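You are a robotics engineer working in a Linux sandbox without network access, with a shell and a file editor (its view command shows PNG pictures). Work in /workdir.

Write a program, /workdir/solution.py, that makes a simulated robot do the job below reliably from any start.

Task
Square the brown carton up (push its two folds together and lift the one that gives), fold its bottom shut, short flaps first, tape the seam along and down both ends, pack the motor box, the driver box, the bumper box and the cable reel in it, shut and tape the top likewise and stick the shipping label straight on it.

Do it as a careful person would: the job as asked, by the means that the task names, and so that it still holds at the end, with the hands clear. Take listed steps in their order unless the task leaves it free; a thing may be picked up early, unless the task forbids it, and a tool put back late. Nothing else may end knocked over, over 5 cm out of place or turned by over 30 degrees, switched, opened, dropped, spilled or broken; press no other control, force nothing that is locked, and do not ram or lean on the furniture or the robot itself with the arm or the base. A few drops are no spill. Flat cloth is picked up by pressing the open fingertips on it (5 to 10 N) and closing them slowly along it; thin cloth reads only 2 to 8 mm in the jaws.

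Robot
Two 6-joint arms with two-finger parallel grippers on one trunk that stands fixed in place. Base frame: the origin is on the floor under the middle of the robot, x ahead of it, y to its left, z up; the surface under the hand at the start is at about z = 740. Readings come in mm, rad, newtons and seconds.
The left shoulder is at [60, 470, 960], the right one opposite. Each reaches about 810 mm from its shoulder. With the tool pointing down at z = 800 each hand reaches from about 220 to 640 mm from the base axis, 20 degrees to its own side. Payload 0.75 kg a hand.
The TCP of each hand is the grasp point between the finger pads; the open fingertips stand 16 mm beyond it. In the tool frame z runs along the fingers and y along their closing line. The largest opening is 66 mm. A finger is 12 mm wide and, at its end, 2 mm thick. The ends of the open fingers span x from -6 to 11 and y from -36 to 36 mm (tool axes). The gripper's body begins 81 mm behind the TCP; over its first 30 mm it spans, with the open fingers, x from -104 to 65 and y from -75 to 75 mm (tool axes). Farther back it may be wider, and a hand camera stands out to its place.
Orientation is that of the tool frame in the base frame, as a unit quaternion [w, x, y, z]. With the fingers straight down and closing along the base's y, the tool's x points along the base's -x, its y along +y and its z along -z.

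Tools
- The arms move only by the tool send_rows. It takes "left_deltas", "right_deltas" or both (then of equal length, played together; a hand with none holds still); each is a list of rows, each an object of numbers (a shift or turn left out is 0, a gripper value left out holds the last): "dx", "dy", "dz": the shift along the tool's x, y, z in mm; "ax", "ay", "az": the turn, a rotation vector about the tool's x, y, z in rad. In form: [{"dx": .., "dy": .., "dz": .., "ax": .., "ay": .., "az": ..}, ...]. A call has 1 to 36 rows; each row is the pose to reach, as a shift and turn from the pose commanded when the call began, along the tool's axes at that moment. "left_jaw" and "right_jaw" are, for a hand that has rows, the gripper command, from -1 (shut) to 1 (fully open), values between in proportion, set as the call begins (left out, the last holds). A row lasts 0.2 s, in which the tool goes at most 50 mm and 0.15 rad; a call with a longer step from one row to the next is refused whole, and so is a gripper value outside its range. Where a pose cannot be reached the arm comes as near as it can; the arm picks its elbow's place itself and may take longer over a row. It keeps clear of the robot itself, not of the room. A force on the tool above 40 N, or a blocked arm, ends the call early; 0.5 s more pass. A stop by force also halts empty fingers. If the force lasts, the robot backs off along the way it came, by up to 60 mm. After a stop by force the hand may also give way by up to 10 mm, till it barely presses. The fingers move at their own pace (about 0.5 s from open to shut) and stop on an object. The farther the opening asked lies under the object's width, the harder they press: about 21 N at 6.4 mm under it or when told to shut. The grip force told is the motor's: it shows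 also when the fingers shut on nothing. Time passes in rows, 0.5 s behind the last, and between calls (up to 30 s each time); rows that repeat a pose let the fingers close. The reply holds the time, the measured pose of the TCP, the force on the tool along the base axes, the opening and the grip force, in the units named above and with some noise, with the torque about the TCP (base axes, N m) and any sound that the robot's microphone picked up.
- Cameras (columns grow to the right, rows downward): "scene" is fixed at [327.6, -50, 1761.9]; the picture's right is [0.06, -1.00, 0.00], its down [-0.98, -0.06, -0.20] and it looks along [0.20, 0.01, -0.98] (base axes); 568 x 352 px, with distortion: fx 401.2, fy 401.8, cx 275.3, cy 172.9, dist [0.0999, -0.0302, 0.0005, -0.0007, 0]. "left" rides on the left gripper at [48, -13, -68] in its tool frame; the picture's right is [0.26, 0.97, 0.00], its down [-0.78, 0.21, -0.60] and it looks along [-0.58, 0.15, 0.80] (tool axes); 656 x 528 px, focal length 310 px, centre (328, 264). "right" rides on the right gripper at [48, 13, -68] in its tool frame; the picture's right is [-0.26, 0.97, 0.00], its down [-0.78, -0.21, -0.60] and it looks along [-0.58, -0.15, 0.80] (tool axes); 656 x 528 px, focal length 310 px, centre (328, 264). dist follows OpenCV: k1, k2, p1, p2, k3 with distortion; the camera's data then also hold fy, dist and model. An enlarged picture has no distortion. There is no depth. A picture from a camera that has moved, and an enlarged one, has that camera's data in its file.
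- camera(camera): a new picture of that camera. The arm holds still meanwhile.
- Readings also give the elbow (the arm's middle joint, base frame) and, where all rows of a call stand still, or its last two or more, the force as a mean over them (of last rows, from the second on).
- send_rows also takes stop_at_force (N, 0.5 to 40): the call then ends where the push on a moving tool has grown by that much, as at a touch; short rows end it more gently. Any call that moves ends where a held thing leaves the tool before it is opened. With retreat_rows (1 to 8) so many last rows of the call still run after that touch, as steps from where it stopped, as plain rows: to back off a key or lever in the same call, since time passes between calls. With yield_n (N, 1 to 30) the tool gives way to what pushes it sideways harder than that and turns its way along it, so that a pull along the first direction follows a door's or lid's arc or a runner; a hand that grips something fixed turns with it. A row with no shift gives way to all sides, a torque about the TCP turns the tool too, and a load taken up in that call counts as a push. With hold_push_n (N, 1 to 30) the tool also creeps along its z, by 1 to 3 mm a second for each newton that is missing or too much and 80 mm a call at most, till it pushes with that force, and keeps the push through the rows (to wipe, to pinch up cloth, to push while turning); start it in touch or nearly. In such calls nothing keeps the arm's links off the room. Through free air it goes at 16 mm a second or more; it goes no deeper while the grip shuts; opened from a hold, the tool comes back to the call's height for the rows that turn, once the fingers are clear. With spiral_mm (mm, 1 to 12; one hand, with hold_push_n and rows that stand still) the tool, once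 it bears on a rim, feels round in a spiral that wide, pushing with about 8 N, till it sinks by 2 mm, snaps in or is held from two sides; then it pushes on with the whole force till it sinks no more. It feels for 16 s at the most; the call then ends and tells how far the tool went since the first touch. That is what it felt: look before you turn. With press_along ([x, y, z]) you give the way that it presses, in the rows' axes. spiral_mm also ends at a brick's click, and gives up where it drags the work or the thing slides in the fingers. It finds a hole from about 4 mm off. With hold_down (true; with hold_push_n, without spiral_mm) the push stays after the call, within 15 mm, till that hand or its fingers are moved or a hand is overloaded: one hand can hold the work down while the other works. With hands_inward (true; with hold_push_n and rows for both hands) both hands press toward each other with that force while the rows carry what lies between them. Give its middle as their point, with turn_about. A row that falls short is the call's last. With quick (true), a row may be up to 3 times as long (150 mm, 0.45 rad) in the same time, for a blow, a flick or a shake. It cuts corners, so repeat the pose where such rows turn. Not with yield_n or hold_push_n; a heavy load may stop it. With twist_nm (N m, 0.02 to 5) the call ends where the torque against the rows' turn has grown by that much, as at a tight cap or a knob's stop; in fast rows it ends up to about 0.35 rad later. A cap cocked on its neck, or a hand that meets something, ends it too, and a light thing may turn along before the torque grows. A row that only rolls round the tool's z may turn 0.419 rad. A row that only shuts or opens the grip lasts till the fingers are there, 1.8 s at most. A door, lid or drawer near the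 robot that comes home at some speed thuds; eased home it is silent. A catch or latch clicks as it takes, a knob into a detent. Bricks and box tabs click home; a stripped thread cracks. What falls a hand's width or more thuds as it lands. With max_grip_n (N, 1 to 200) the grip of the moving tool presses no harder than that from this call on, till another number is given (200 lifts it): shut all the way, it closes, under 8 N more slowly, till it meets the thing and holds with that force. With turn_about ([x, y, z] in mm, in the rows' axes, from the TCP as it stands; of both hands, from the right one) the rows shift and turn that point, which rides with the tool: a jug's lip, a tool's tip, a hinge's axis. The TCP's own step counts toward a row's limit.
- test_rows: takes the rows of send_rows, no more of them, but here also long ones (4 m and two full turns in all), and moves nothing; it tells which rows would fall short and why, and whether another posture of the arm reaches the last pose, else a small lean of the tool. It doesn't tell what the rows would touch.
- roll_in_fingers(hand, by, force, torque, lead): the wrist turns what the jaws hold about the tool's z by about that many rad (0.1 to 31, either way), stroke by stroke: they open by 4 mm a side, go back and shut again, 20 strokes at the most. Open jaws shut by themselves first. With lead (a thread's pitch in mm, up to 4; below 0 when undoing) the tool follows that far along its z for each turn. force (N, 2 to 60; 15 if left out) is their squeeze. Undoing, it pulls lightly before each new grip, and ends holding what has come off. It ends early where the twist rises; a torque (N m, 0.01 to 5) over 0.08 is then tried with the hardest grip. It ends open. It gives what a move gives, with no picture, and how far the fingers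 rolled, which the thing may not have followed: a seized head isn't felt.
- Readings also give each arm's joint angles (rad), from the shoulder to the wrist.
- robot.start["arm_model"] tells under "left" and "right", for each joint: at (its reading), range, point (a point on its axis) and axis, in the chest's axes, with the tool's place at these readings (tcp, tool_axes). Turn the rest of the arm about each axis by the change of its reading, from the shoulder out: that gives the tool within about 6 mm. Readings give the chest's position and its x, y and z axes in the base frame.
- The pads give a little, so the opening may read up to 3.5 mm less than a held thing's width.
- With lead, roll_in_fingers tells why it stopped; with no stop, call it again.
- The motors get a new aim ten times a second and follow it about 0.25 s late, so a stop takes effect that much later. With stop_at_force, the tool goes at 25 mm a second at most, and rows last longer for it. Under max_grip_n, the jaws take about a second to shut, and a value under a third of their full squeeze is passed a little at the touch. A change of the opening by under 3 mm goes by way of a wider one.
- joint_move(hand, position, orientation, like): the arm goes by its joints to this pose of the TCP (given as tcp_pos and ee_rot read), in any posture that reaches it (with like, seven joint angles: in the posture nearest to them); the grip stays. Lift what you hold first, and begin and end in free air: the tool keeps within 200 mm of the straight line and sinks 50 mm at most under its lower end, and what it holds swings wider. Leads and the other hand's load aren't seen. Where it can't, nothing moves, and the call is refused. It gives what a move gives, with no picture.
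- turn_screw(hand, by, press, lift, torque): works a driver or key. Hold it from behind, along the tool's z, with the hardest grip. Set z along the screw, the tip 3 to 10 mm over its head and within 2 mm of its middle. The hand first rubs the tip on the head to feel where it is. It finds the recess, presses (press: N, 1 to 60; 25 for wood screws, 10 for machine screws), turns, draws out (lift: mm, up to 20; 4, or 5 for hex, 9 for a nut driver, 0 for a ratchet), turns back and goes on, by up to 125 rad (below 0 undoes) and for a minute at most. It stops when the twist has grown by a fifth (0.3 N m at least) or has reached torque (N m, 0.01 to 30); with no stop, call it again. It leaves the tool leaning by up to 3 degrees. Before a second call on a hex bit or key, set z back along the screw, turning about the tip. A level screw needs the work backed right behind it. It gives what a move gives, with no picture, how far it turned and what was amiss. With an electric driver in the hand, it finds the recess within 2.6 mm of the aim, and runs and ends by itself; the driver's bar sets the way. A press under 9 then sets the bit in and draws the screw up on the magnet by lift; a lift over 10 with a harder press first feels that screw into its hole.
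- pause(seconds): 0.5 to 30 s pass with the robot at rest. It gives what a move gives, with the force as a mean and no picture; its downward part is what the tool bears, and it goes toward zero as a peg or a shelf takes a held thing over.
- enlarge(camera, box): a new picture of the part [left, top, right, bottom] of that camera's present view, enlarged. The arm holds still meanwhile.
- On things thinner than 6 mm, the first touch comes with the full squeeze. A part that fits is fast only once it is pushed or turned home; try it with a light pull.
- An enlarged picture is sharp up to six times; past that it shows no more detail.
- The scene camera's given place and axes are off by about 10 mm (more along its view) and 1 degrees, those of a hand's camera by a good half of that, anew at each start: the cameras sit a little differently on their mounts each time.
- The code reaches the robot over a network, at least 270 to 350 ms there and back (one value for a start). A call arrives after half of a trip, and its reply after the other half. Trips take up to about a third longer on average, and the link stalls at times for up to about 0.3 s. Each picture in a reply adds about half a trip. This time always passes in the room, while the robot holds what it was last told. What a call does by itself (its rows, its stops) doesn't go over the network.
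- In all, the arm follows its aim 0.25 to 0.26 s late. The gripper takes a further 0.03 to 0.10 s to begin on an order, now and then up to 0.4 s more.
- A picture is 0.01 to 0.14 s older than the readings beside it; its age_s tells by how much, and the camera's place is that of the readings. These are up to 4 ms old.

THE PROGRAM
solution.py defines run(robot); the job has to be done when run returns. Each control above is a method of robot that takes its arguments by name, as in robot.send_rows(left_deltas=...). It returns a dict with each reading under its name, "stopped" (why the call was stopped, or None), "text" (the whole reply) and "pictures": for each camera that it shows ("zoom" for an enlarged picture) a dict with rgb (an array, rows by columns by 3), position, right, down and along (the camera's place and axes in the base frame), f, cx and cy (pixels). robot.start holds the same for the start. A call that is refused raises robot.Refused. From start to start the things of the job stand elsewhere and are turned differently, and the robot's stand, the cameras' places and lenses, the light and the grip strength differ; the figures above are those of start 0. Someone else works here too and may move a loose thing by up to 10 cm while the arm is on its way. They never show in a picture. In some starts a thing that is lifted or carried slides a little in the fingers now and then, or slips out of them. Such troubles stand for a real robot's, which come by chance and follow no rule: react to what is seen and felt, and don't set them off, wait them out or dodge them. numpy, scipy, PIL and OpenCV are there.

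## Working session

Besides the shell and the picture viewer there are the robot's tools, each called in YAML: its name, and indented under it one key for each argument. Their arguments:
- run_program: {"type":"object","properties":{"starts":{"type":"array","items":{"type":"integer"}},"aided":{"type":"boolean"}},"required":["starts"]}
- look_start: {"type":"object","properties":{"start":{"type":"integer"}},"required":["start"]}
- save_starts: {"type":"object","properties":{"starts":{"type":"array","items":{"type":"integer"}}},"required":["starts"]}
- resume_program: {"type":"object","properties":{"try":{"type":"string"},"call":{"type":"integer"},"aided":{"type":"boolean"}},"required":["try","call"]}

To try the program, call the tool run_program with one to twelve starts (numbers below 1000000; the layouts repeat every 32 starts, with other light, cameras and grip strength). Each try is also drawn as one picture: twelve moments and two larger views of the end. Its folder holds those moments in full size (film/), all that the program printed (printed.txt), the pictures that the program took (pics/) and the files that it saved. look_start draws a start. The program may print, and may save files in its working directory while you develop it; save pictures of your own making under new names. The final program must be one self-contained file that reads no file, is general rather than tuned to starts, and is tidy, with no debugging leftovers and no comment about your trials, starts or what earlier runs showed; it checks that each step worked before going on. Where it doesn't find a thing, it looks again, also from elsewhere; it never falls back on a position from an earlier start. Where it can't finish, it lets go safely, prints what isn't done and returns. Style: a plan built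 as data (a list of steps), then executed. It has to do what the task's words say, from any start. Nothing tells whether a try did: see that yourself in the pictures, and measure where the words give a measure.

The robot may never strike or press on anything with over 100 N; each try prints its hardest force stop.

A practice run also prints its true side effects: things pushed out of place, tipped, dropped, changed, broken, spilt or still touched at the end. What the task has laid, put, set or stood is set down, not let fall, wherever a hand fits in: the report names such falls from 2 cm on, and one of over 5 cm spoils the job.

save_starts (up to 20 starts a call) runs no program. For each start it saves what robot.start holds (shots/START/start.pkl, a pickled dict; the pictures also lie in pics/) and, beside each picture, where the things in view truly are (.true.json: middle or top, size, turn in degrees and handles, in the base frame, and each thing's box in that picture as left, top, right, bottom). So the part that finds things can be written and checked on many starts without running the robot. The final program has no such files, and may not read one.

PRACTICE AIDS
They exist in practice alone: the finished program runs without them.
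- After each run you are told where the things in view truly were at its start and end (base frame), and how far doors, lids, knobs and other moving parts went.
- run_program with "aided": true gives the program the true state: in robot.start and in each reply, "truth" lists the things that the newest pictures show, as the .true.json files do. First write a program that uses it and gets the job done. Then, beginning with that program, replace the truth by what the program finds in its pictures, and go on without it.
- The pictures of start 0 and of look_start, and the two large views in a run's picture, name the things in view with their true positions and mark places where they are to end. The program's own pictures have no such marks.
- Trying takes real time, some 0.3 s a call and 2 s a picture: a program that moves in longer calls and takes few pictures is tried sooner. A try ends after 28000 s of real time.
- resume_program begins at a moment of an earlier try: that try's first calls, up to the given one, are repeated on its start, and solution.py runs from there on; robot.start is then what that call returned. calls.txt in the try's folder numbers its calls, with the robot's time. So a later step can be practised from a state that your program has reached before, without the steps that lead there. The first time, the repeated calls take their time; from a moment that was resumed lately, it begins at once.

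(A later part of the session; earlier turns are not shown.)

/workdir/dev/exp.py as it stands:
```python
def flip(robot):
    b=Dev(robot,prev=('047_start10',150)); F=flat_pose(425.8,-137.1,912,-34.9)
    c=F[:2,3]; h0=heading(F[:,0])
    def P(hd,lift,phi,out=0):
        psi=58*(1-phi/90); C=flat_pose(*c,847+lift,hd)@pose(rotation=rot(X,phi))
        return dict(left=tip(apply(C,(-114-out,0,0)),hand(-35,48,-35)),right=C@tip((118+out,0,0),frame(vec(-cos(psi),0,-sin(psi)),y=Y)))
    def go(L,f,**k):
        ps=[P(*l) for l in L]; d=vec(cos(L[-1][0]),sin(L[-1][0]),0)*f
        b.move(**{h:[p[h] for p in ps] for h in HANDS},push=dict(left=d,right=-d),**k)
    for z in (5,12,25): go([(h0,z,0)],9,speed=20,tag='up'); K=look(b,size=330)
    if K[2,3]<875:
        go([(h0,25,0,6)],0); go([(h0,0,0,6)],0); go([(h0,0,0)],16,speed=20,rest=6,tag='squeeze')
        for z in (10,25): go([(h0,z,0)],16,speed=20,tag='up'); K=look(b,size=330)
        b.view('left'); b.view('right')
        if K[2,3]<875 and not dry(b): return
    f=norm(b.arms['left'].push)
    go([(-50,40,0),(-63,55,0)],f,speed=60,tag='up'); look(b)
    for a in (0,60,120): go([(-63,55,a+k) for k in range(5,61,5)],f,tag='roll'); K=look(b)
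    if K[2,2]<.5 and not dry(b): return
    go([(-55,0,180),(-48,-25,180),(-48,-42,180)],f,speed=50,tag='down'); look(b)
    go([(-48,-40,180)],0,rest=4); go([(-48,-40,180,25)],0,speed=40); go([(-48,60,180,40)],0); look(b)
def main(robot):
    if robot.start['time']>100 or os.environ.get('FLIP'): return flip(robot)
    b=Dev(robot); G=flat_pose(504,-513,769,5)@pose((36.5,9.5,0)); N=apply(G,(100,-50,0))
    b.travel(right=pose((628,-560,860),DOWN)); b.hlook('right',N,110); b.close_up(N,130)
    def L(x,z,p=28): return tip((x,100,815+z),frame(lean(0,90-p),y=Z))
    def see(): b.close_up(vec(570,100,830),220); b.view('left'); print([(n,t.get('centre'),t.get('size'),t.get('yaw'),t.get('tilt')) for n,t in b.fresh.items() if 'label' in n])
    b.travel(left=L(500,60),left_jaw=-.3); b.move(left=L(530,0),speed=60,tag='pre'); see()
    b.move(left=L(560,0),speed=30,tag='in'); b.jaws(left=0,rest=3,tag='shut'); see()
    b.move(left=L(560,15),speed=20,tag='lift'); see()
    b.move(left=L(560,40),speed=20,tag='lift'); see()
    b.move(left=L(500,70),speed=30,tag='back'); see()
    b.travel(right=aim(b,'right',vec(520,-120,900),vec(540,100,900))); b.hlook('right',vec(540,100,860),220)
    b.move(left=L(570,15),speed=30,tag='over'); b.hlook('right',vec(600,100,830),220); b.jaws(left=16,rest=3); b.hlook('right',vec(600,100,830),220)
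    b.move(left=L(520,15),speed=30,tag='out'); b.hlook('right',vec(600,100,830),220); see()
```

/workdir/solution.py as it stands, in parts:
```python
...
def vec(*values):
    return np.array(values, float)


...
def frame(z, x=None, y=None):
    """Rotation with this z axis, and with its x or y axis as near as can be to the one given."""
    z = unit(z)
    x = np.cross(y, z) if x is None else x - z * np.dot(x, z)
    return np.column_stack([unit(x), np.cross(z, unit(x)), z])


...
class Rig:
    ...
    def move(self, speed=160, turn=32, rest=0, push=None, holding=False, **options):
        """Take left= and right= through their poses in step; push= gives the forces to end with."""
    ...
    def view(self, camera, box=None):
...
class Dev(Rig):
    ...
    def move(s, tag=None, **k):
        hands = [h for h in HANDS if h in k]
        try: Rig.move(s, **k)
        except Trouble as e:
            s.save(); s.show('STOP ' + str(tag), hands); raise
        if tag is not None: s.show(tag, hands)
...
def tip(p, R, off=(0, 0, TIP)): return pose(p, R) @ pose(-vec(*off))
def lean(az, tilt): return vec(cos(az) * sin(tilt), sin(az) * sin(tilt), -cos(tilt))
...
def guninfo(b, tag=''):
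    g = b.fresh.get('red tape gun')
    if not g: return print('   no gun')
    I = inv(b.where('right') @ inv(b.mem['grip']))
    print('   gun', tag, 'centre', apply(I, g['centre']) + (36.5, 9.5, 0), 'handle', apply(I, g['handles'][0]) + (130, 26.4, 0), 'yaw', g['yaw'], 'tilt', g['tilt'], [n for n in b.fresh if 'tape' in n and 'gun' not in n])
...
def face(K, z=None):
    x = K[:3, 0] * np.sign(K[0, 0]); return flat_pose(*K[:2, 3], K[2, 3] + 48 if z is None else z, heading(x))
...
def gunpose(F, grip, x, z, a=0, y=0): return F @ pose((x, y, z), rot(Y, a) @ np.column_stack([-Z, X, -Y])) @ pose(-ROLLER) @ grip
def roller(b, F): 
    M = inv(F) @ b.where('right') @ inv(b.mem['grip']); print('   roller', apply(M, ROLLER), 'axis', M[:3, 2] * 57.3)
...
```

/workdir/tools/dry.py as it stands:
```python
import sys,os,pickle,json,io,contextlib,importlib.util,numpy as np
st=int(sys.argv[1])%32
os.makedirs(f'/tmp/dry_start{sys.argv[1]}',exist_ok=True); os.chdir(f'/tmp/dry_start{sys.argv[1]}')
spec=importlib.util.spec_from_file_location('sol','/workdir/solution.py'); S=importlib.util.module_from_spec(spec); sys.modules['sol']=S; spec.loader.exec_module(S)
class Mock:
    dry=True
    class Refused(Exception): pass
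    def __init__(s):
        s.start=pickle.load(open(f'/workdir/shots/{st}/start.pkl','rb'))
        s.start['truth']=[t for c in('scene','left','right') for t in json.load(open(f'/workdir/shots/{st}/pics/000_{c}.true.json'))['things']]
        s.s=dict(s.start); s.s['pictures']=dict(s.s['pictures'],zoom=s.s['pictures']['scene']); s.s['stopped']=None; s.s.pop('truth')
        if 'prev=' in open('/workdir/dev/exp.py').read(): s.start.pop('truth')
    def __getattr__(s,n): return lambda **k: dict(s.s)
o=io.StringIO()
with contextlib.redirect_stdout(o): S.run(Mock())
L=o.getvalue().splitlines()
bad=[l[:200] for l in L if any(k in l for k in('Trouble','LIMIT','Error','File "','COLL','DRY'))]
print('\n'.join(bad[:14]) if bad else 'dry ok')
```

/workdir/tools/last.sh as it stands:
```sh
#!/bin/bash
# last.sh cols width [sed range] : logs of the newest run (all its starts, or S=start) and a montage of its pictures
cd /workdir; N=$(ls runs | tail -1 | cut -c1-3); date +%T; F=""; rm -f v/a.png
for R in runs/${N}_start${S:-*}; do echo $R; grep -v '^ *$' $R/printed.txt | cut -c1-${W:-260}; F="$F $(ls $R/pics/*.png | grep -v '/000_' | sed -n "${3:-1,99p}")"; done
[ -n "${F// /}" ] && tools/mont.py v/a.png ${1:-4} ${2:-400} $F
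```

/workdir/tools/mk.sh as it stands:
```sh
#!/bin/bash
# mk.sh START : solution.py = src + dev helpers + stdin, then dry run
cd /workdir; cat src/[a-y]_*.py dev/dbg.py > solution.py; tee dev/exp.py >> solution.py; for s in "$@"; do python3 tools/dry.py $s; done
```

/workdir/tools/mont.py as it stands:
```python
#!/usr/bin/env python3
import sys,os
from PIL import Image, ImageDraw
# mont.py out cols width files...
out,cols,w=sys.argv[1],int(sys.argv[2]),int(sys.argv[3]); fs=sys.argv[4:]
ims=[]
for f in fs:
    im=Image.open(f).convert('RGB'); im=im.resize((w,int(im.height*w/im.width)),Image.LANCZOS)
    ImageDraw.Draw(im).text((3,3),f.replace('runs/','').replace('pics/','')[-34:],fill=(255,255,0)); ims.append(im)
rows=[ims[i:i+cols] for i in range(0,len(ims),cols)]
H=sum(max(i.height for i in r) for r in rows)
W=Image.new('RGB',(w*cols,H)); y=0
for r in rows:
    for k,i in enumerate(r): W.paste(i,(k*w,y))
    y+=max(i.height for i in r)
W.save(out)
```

run_program:
  starts: [10]
  aided: true

```text
start 10: the program ran to its end; ended at 46 s after 32 calls; force stops 0; side effects: spares label is still touched; picture: runs/049_start10/film.png
truly, at the start (base frame, mm): brown carton middle [470.0, -125.0, 742.0], turned -90.0 degrees; motor box middle [311.0, 81.0, 759.0], turned -171.0 degrees; brown carton inside top [428.0, -125.0, 818.0], turned -90.0 degrees; driver box middle [320.0, 238.0, 751.0], turned 98.0 degrees; bumper box middle [414.0, 36.0, 756.0], turned -30.0 degrees; cable reel middle [467.0, 207.0, 757.0], turned -19.0 degrees; shipping label middle [600.0, 100.0, 815.0], turned -90.0 degrees; brown carton left bottom flap middle [388.0, -90.0, 748.0], turned to 0.0 degrees (shut 90.0, open 0.0); brown carton front bottom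 flap middle [384.0, -125.0, 742.0], turned to 0.0 degrees (shut 90.0, open 0.0); brown carton back bottom flap middle [384.0, -275.0, 751.0], turned to 0.0 degrees (shut 90.0, open 0.0); brown carton left wall middle [470.0, -90.0, 748.0], turned to 2.0 degrees (shut 90.0, open 0.0); brown carton back wall middle [470.0, -275.0, 751.0], turned to 178.0 degrees (shut 90.0, open 0.0); label feeder middle [626.0, 100.0, 777.0], turned -90.0 degrees; brown carton left top flap middle [552.0, -90.0, 748.0], turned to 0.0 degrees (shut 90.0, open 0.0); brown carton front top flap middle [556.0, -125.0, 742.0], turned to 0.0 degrees (shut 90.0, open 0.0); brown carton back top flap middle [556.0, -275.0, 751.0], turned to 0.0 degrees (shut 90.0, open 0.0)
truly, at the end (base frame, mm): brown carton middle [470.0, -125.0, 742.0], turned -90.0 degrees; motor box middle [311.0, 81.0, 759.0], turned -171.0 degrees; brown carton inside top [428.0, -125.0, 818.0], turned -90.0 degrees; bumper box middle [414.0, 36.0, 756.0], turned -30.0 degrees; cable reel middle [467.0, 207.0, 757.0], turned -19.0 degrees; shipping label middle [556.0, 100.0, 825.0], turned -90.0 degrees; label feeder middle [626.0, 100.0, 777.0], turned -90.0 degrees; brown carton left top flap middle [552.0, -90.0, 748.0], turned to 0.0 degrees (shut 90.0, open 0.0); brown carton left wall middle [470.0, -90.0, 748.0], turned to 2.0 degrees (shut 90.0, open 0.0); brown carton front top flap middle [556.0, -125.0, 742.0], turned to 0.0 degrees (shut 90.0, open 0.0); brown carton left bottom flap middle [388.0, -90.0, 748.0], turned to 0.0 degrees (shut 90.0, open 0.0); brown carton front bottom flap middle [384.0, -125.0, 742.0], turned to 0.0 degrees (shut 90.0, open 0.0); brown carton back top flap middle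 [556.0, -275.0, 751.0], turned to 0.0 degrees (shut 90.0, open 0.0); brown carton back wall middle [470.0, -275.0, 751.0], turned to 178.0 degrees (shut 90.0, open 0.0); brown carton back bottom flap middle [384.0, -275.0, 751.0], turned to 0.0 degrees (shut 90.0, open 0.0); leaflet middle [819.0, -220.0, 873.0], turned -90.0 degrees
truly, parts that move: brown carton left bottom flap turns from 90 (shut) to 0 (open) degrees: 0 at the start, 0 to 0 on the way, 0 at the end; brown carton front bottom flap turns from 90 (shut) to 0 (open) degrees: 0 at the start, 0 to 0 on the way, 0 at the end; brown carton back bottom flap turns from 90 (shut) to 0 (open) degrees: 0 at the start, 0 to 0 on the way, 0 at the end; brown carton left wall turns from 90 (shut) to 0 (open) degrees: 2 at the start, 2 to 2 on the way, 2 at the end; brown carton back wall turns from 90 (shut) to 0 (open) degrees: 178 at the start, 178 to 178 on the way, 178 at the end; brown carton left top flap turns from 90 (shut) to 0 (open) degrees: 0 at the start, 0 to 0 on the way, 0 at the end; brown carton front top flap turns from 90 (shut) to 0 (open) degrees: 0 at the start, 0 to 0 on the way, 0 at the end; brown carton back top flap turns from 90 (shut) to 0 (open) degrees: 0 at the start, 0 to 0 on the way, 0 at the end
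```

```bash
cd /workdir && tools/last.sh 5 380 3,99p; R=runs/$(ls runs | tail -1); tools/mont.py v/b.png 2 656 $(ls $R/pics/*.png | grep -v /000_ | head -2) 2>/dev/null
```

```text
17:58:20
runs/049_start10
[7 t=14] pre |l p[517 100 823] e[0.9 -0.3 0.7] F[-4 4 2] w23.5
[('shipping label', [600.0, 100.0, 815.0], [76.0, 114.0, 0.0], -90.0, 0), ('label feeder', [626.0, 100.0, 777.0], [120.0, 118.0, 75.0], -90.0, 0)]
[10 t=17] in |l p[546 100 823] e[0. 0.5 0.3] F[-4 5 2] w23.5
[11 t=19] shut |l p[548 100 831] e[2.6 0.2 8. ] F[-9 6 8] w0.0
[('shipping label', [602.0, 100.0, 824.0], [76.0, 114.0, 0.0], -90.0, 0), ('label feeder', [626.0, 100.0, 777.0], [120.0, 118.0, 75.0], -90.0, 0)]
[14 t=21] lift |l p[548 101 840] e[2.5 1.1 2.2] F[3 -3 -4] w0.0
[('shipping label', [601.0, 102.0, 828.0], [76.0, 114.0, 0.0], -90.0, 12), ('label feeder', [626.0, 100.0, 777.0], [120.0, 118.0, 75.0], -90.0, 0)]
[17 t=25] lift |l p[547 103 863] e[0.9 2.9 0.7] F[4 -6 -3] w0.0
[('shipping label', [596.0, 103.0, 841.0], [76.0, 114.0, 0.0], -90.0, 28), ('label feeder', [626.0, 100.0, 777.0], [120.0, 118.0, 75.0], -90.0, 0)]
[20 t=29] back |l p[486 99 895] e[0.1 -1.3 2.3] F[4 -5 -3] w0.0
[('shipping label', [529.0, 100.0, 861.0], [76.0, 114.0, 0.0], -90.0, 41), ('label feeder', [626.0, 100.0, 777.0], [120.0, 118.0, 75.0], -90.0, 0)]
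[25 t=39] over |l p[557 100 838] e[0.9 -0.4 0.6] F[-4 5 2] w0.0
[29 t=45] out |l p[507 100 842] e[0.8 -0.1 4.3] F[4 -6 -4] w16.2
[('shipping label', [556.0, 100.0, 825.0], [76.0, 114.0, 0.0], -90.0, 11), ('label feeder', [626.0, 100.0, 777.0], [120.0, 118.0, 75.0], -90.0, 0)]
```

View /workdir/v/a.png

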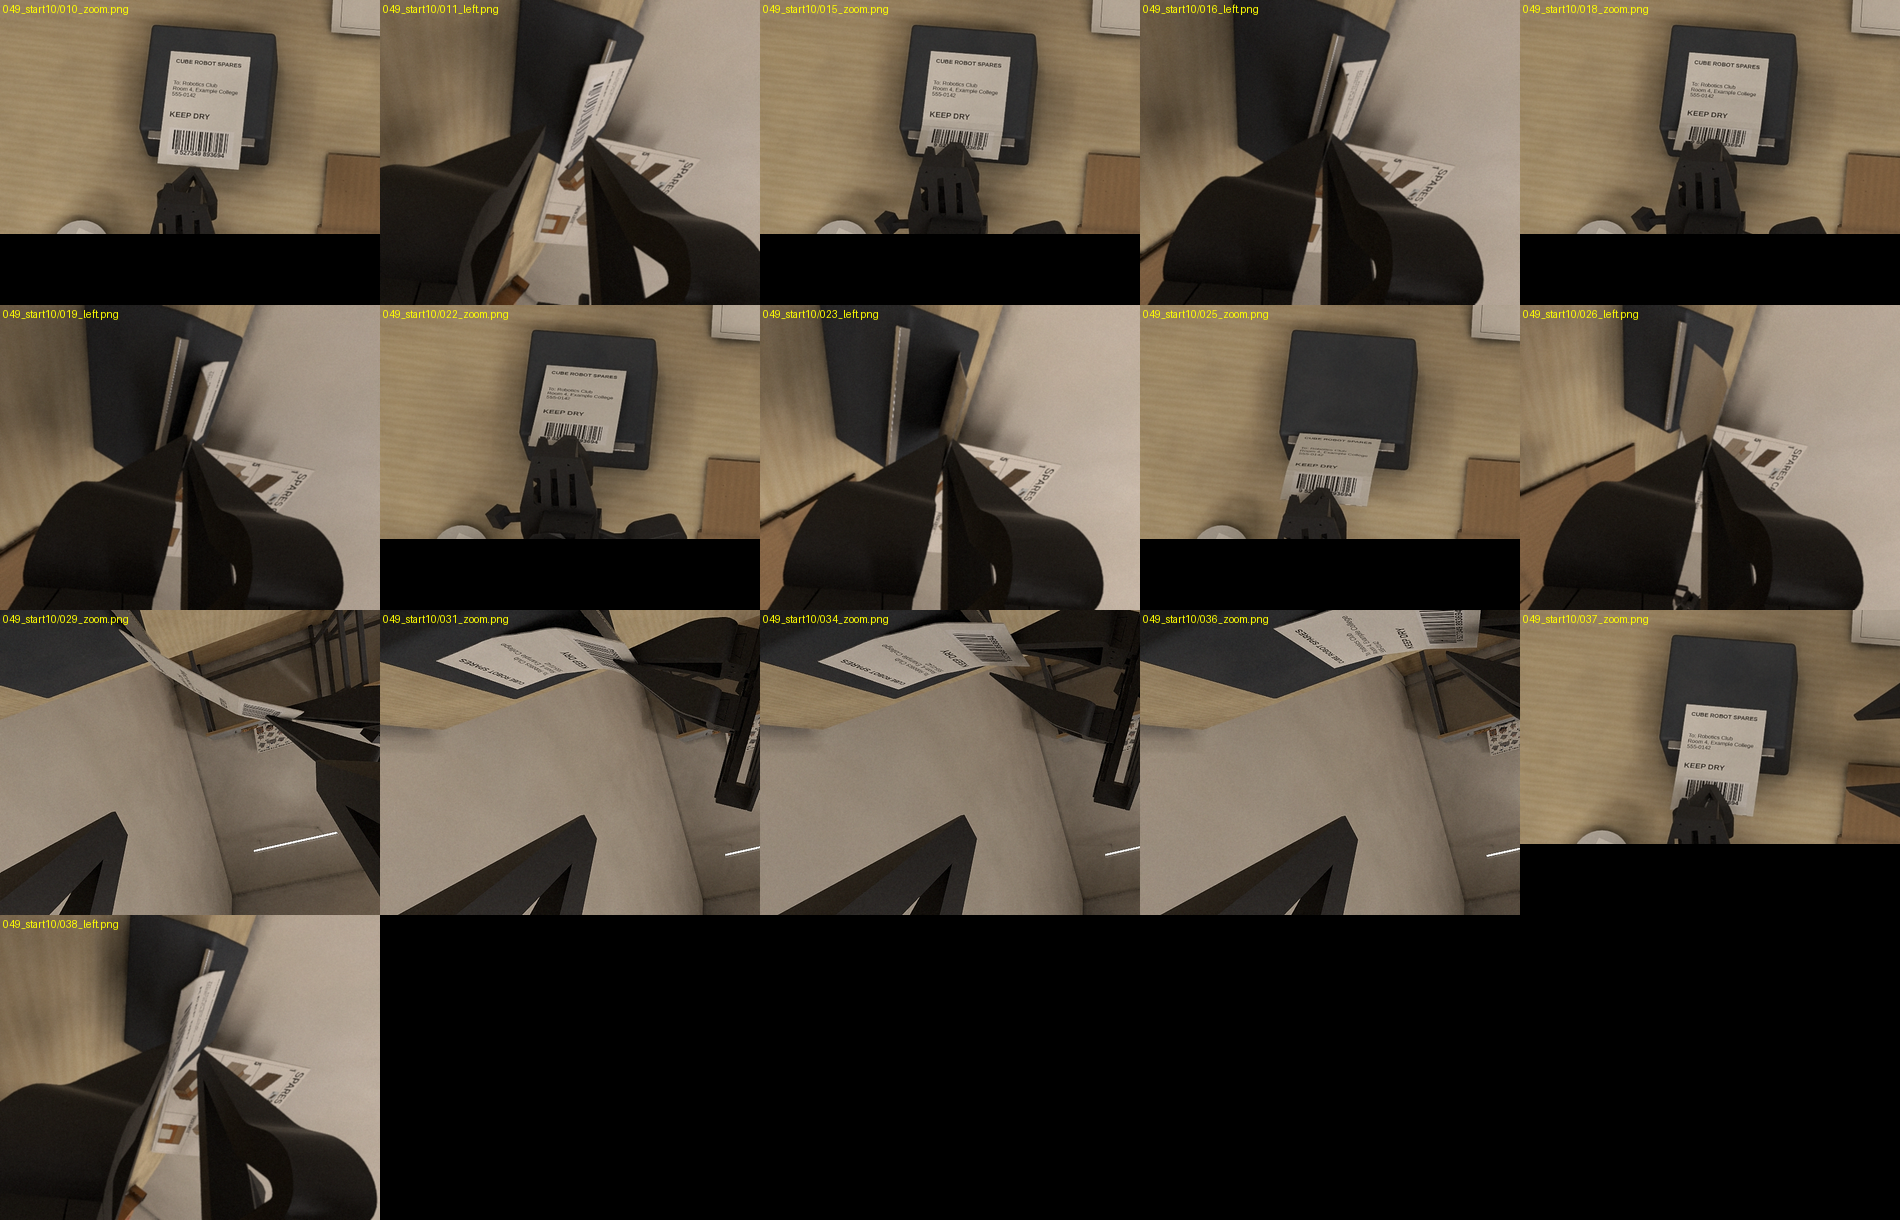

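View /workdir/v/b.png

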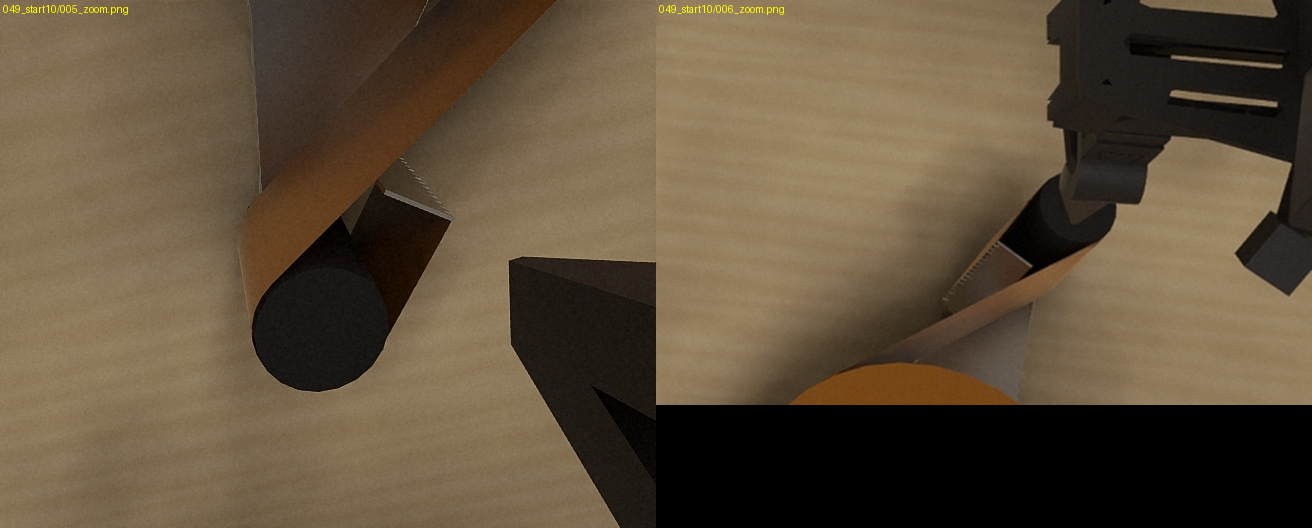

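```bash
cd /workdir
python3 - <<'E' > /tmp/e.py
import re
s=open('runs/047_start10/solution.py').read(); s=s[s.index('def main'):]
t=open('dev/exp.py').read()
i=s.index("    b.move(right=gun(-134,-48,-62)"); j=s.index("    go([(h0,20,0),(-50,40,0)")
print('''def main(robot):
    b=Dev(robot,prev=('047_start10',127)); F=face(b.mem['K']); G=b.mem['G']; grip=b.mem['grip']; H=b.arms['left'].goal
    V=lambda x,z: F[:3,:3]@vec(x,0,z); gun=lambda *a: gunpose(F,grip,*a)
    for f,z,a,y in ((4,-3,-62,8),(7,0,-62,11),(7,-32,-62,11),(7,-20,-82,11),(9,-5,-82,13),(9,-32,-82,13)):
        b.move(right=gun(-126,z,a,y),left=H,speed=15,push=dict(right=V(f,0),left=V(-f/2,-12)),rest=3); roller(b,F); h=b.reading.get('heard')
        if z==-32:
            b.view('right'); guninfo(b)
            if h: break
    b.view('left')
'''+s[i:j]+t[t.index("    for z in (5,12,25)"):t.index("def main")])
E
tools/mk.sh 10 < /tmp/e.py
```

```text
dry ok
```

resume_program:
  try: "047_start10"
  call: 127
  aided: true

```text
start 10: the program ran to its end; ended at 372 s after 36 calls; force stops 0; side effects: spares carton right is still touched; spares carton back is still touched; spares carton left is still touched; picture: runs/050_start10/film.png
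truly, at the start (base frame, mm): brown carton middle [470.0, -125.0, 742.0], turned -90.0 degrees; motor box middle [311.0, 81.0, 759.0], turned -171.0 degrees; brown carton inside top [428.0, -125.0, 818.0], turned -90.0 degrees; driver box middle [320.0, 238.0, 751.0], turned 98.0 degrees; bumper box middle [414.0, 36.0, 756.0], turned -30.0 degrees; cable reel middle [467.0, 207.0, 757.0], turned -19.0 degrees; shipping label middle [600.0, 100.0, 815.0], turned -90.0 degrees; brown carton left bottom flap middle [388.0, -90.0, 748.0], turned to 0.0 degrees (shut 90.0, open 0.0); brown carton front bottom flap middle [384.0, -125.0, 742.0], turned to 0.0 degrees (shut 90.0, open 0.0); brown carton back bottom flap middle [384.0, -275.0, 751.0], turned to 0.0 degrees (shut 90.0, open 0.0); brown carton left wall middle [470.0, -90.0, 748.0], turned to 2.0 degrees (shut 90.0, open 0.0); brown carton back wall middle [470.0, -275.0, 751.0], turned to 178.0 degrees (shut 90.0, open 0.0); label feeder middle [626.0, 100.0, 777.0], turned -90.0 degrees; brown carton left top flap middle [552.0, -90.0, 748.0], turned to 0.0 degrees (shut 90.0, open 0.0); brown carton front top flap middle [556.0, -125.0, 742.0], turned to 0.0 degrees (shut 90.0, open 0.0); brown carton back top flap middle [556.0, -275.0, 751.0], turned to 0.0 degrees (shut 90.0, open 0.0)
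truly, at the end (base frame, mm): brown carton middle [515.0, -79.0, 864.0], turned 123.0 degrees; motor box middle [311.0, 81.0, 759.0], turned -171.0 degrees; brown carton inside top [451.0, -121.0, 906.0], turned 123.0 degrees; driver box middle [320.0, 238.0, 751.0], turned 98.0 degrees; bumper box middle [417.0, 51.0, 756.0], turned -15.0 degrees; cable reel middle [467.0, 207.0, 757.0], turned -19.0 degrees; shipping label middle [600.0, 100.0, 815.0], turned -90.0 degrees; brown carton right bottom flap middle [409.0, -58.0, 908.0], turned to 89.9 degrees (shut 90.0, open 0.0); brown carton right wall middle [388.0, -26.0, 864.0], turned to 88.2 degrees (shut 90.0, open 0.0); brown carton left bottom flap middle [492.0, -180.0, 908.0], turned to 89.9 degrees (shut 90.0, open 0.0); brown carton left wall middle [512.0, -212.0, 864.0], turned to 88.2 degrees (shut 90.0, open 0.0); brown carton back bottom flap middle [417.0, -138.0, 912.0], turned to 89.9 degrees (shut 90.0, open 0.0); brown carton back wall middle [385.0, -160.0, 864.0], turned to 91.8 degrees (shut 90.0, open 0.0); brown carton front bottom flap middle [484.0, -100.0, 912.0], turned to 90.2 degrees (shut 90.0, open 0.0); brown carton left top flap middle [512.0, -212.0, 782.0], turned to -0.0 degrees (shut 90.0, open 0.0); brown carton right top flap middle [389.0, -26.0, 782.0], turned to -0.0 degrees (shut 90.0, open 0.0)
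truly, parts that move: brown carton left bottom flap turns from 90 (shut) to 0 (open) degrees: 0 at the start, 0 to 90.2 on the way, 89.9 at the end; brown carton front bottom flap turns from 90 (shut) to 0 (open) degrees: 0 at the start, 0 to 90.3 on the way, 90.2 at the end; brown carton back bottom flap turns from 90 (shut) to 0 (open) degrees: 0 at the start, 0 to 90.3 on the way, 89.9 at the end; brown carton left wall turns from 90 (shut) to 0 (open) degrees: 2 at the start, 2 to 88.2 on the way, 88.2 at the end; brown carton back wall turns from 90 (shut) to 0 (open) degrees: 178 at the start, 91.8 to 178 on the way, 91.8 at the end; brown carton left top flap turns from 90 (shut) to 0 (open) degrees: 0 at the start, 0 to 0 on the way, -0 at the end; brown carton front top flap turns from 90 (shut) to 0 (open) degrees: 0 at the start, 0 to 2.1 on the way, 2 at the end; brown carton back top flap turns from 90 (shut) to 0 (open) degrees: 0 at the start, -1.9 to 1 on the way, 0.7 at the end
```

```bash
cd /workdir && W=170 tools/last.sh 5 330 2,99p
```

```text
18:05:53
runs/050_start10
   HEARD 128 rip heard: rip
   roller [-122.8   -0.5   -2. ] axis [  0.  -57.3   1.8]
   roller [-114.8    3.3    5.5] axis [ -0.5 -57.3   2.2]
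   HEARD 130 rip, rip heard: rip, rip
   roller [-114.3    4.   -27.1] axis [ -0.7 -57.3   2. ]
   gun  centre [ 6.4 -3.7  1.7] handle [ 4.5  9.3 -1. ] yaw -39.0 tilt 87 []
   HEARD 134 snap heard: snap
[141 t=336] laid |r p[472 -534 771] e[4.5 -1.4 9.1] F[-9 2 19] w21.8
{'name': 'red tape gun', 'centre': [515.0, -515.0, 769.0], 'size': [307.0, 125.0, 58.0], 'yaw': 5.0, 'tilt': 0, 'foot_top_z': [740.0, 798.0], 'handles': [[424.0, -541.0, 
[147 t=350] out |l p[316 -62 859] e[0.7 -0.7 1.1] F[-3 6 2] w0.0 |r p[535 -212 860] e[-1.5 1.1 -0.4] F[-12 -4 0] w66.1
[148 t=352] squeeze |l p[323 -65 859] e[0.7 0.1 1.6] F[-11 15 4] w0.0 |r p[531 -213 863] e[0.9 -4.2 2.1] F[24 -2 0] w66.1
   K [427.6, -136.5, 864.0] x [0.84, -0.54, 0.0] z [0.0, 0.0, -1.0] th 88.2 lB90 bB90 rB90 fB90 
[150 t=354] up |l p[322 -67 864] e[0.1 -1.4 0.9] F[-10 6 -5] w0.0 |r p[531 -213 874] e[1.5 -4. 8.2] F[5 -9 -2] w66.1
   K [427.9, -136.8, 868.1] x [0.84, -0.54, 0.0] z [-0.0, -0.0, -1.0] th 88.2 lB90 bB90 rB90 fB90 
[152 t=356] up |l p[322 -67 871] e[-0.6 -1.7 1.6] F[-10 6 -4] w0.0 |r p[531 -213 875] e[1.3 -4.1 2.3] F[14 -4 -3] w66.1
   K [427.2, -137.8, 872.4] x [0.84, -0.54, -0.03] z [-0.03, 0.01, -1.0] th 88.2 lB90 bB90 rB90 fB90 
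[154 t=358] up |l p[323 -66 884] e[0.4 -0.1 1.5] F[-8 6 -4] w0.0 |r p[532 -212 892] e[1.8 -3.5 6.8] F[5 -8 -4] w66.1
   K [428.0, -135.8, 887.3] x [0.84, -0.54, -0.01] z [-0.01, 0.01, -1.0] th 88.2 lB90 bB90 rB90 fB90 
[156 t=361] up |l p[366 -27 912] e[1.3 1.7 -1.1] F[-1 3 -4] w0.0 |r p[484 -253 916] e[0.5 -3. 0.3] F[13 -8 -1] w66.1
   K [427.0, -136.7, 864.0] x [0.46, -0.89, -0.0] z [0.0, 0.0, -1.0] th 88.2 lB90 bB90 rB90 fB90 
[158 t=364] roll |l p[366 -28 917] e[1.6 0.6 4. ] F[-1 2 -1] w0.0 |r p[480 -254 912] e[-2.5 3.9 7.3] F[-2 -7 7] w65.2
   K [441.5, -129.2, 864.0] x [0.45, -0.89, -0.0] z [0.0, 0.0, -1.0] th 88.2 lB90 bB90 rB90 fB90 
[160 t=368] roll |l p[365 -29 918] e[0.7 -0.1 5.7] F[-2 2 -2] w0.0 |r p[487 -246 902] e[-3.5 7.4 -3.1] F[-7 -7 1] w66.1
   K [450.3, -121.0, 864.9] x [0.55, -0.84, 0.01] z [0.0, -0.01, -1.0] th 88.2 lB90 bB90 rB90 fB90 
[162 t=372] roll |l p[365 -29 920] e[0.7 -0.2 6.9] F[-2 3 -2] w0.0 |r p[479 -245 916] e[-4.4 4.4 0.7] F[11 -4 0] w66.1
   K [450.2, -119.2, 864.0] x [0.55, -0.83, -0.0] z [0.0, 0.0, -1.0] th 88.2 lB90 bB90 rB90 fB90 
```

View /workdir/v/a.png

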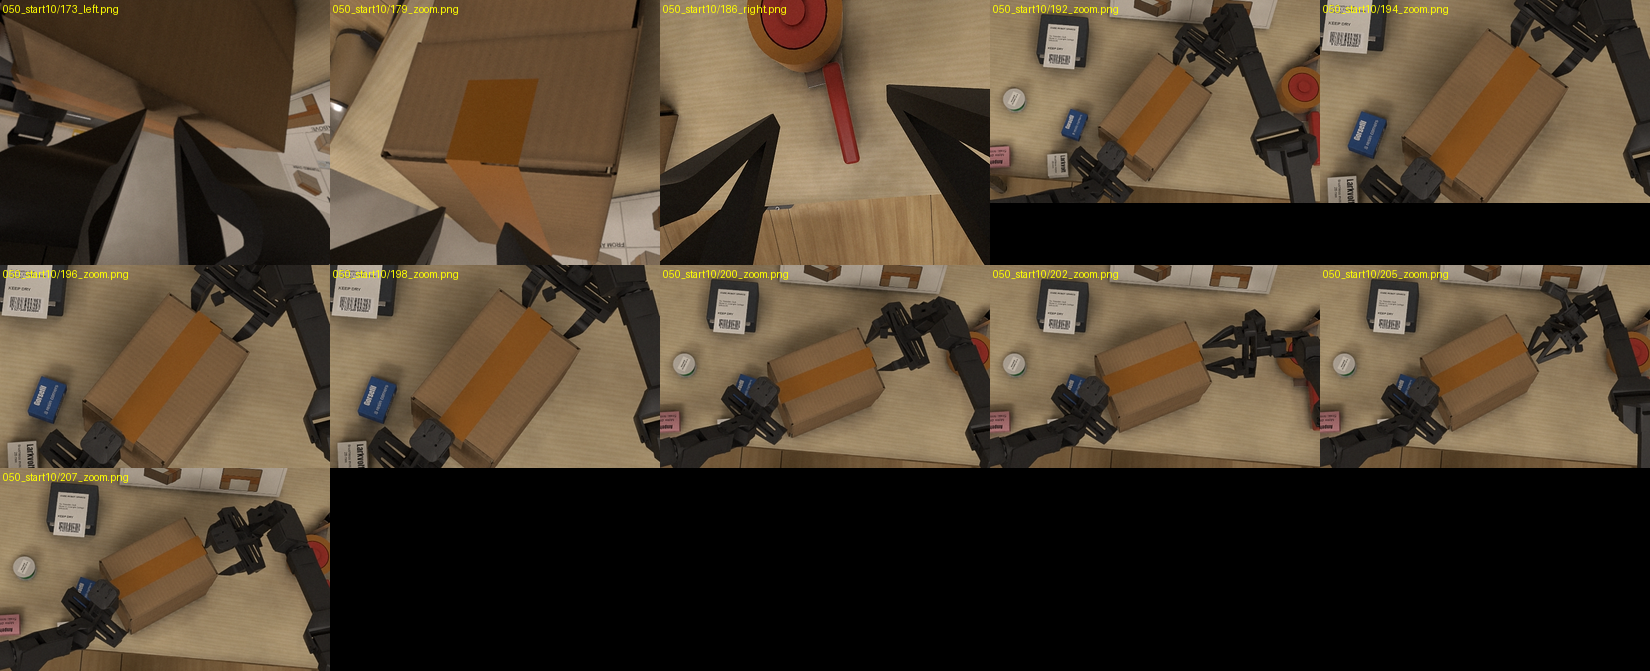

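```bash
cd /workdir
python3 - <<'E'
import pickle,numpy as np,cv2
np.set_printoptions(precision=2,suppress=True,linewidth=200)
P=[];ims=[]
for s in range(32):
    d=pickle.load(open(f'shots/{s}/start.pkl','rb')); p=d['pictures']['scene']
    P.append([*p['position'],*p['along'],p['right'][0],p['f'],p['dist'][0],*p['rgb'].shape[:2]]); ims.append(cv2.resize(p['rgb'],(474,294),interpolation=cv2.INTER_AREA))
P=np.array(P); print(P.min(0),P.max(0),sep='\n')
cv2.imwrite('v/a.png',np.vstack([np.hstack(ims[i:i+4]) for i in range(0,16,4)])[...,::-1])
E
ls shots dev dev/cal tools
```

```text
[ -73.4  -347.9  1705.4     0.12   -0.29   -0.99   -0.85  283.1     0.1   352.    568.  ]
[ 329.5   322.2  2142.4     0.36    0.35   -0.92    0.91  469.      0.1   352.    568.  ]
dev:
coll.py
dbg.py
exp.py
fithid.py
fitservo.py
lib.py

shots:
0
1
10
11
12
13
14
15
16
17
18
19
2
20
21
22
23
24
25
26
27
28
29
3
30
31
4
5
6
7
8
9

tools:
dry.py
last.sh
layouts.py
mk.sh
mont.pyls: cannot access 'dev/cal': No such file or directory
```

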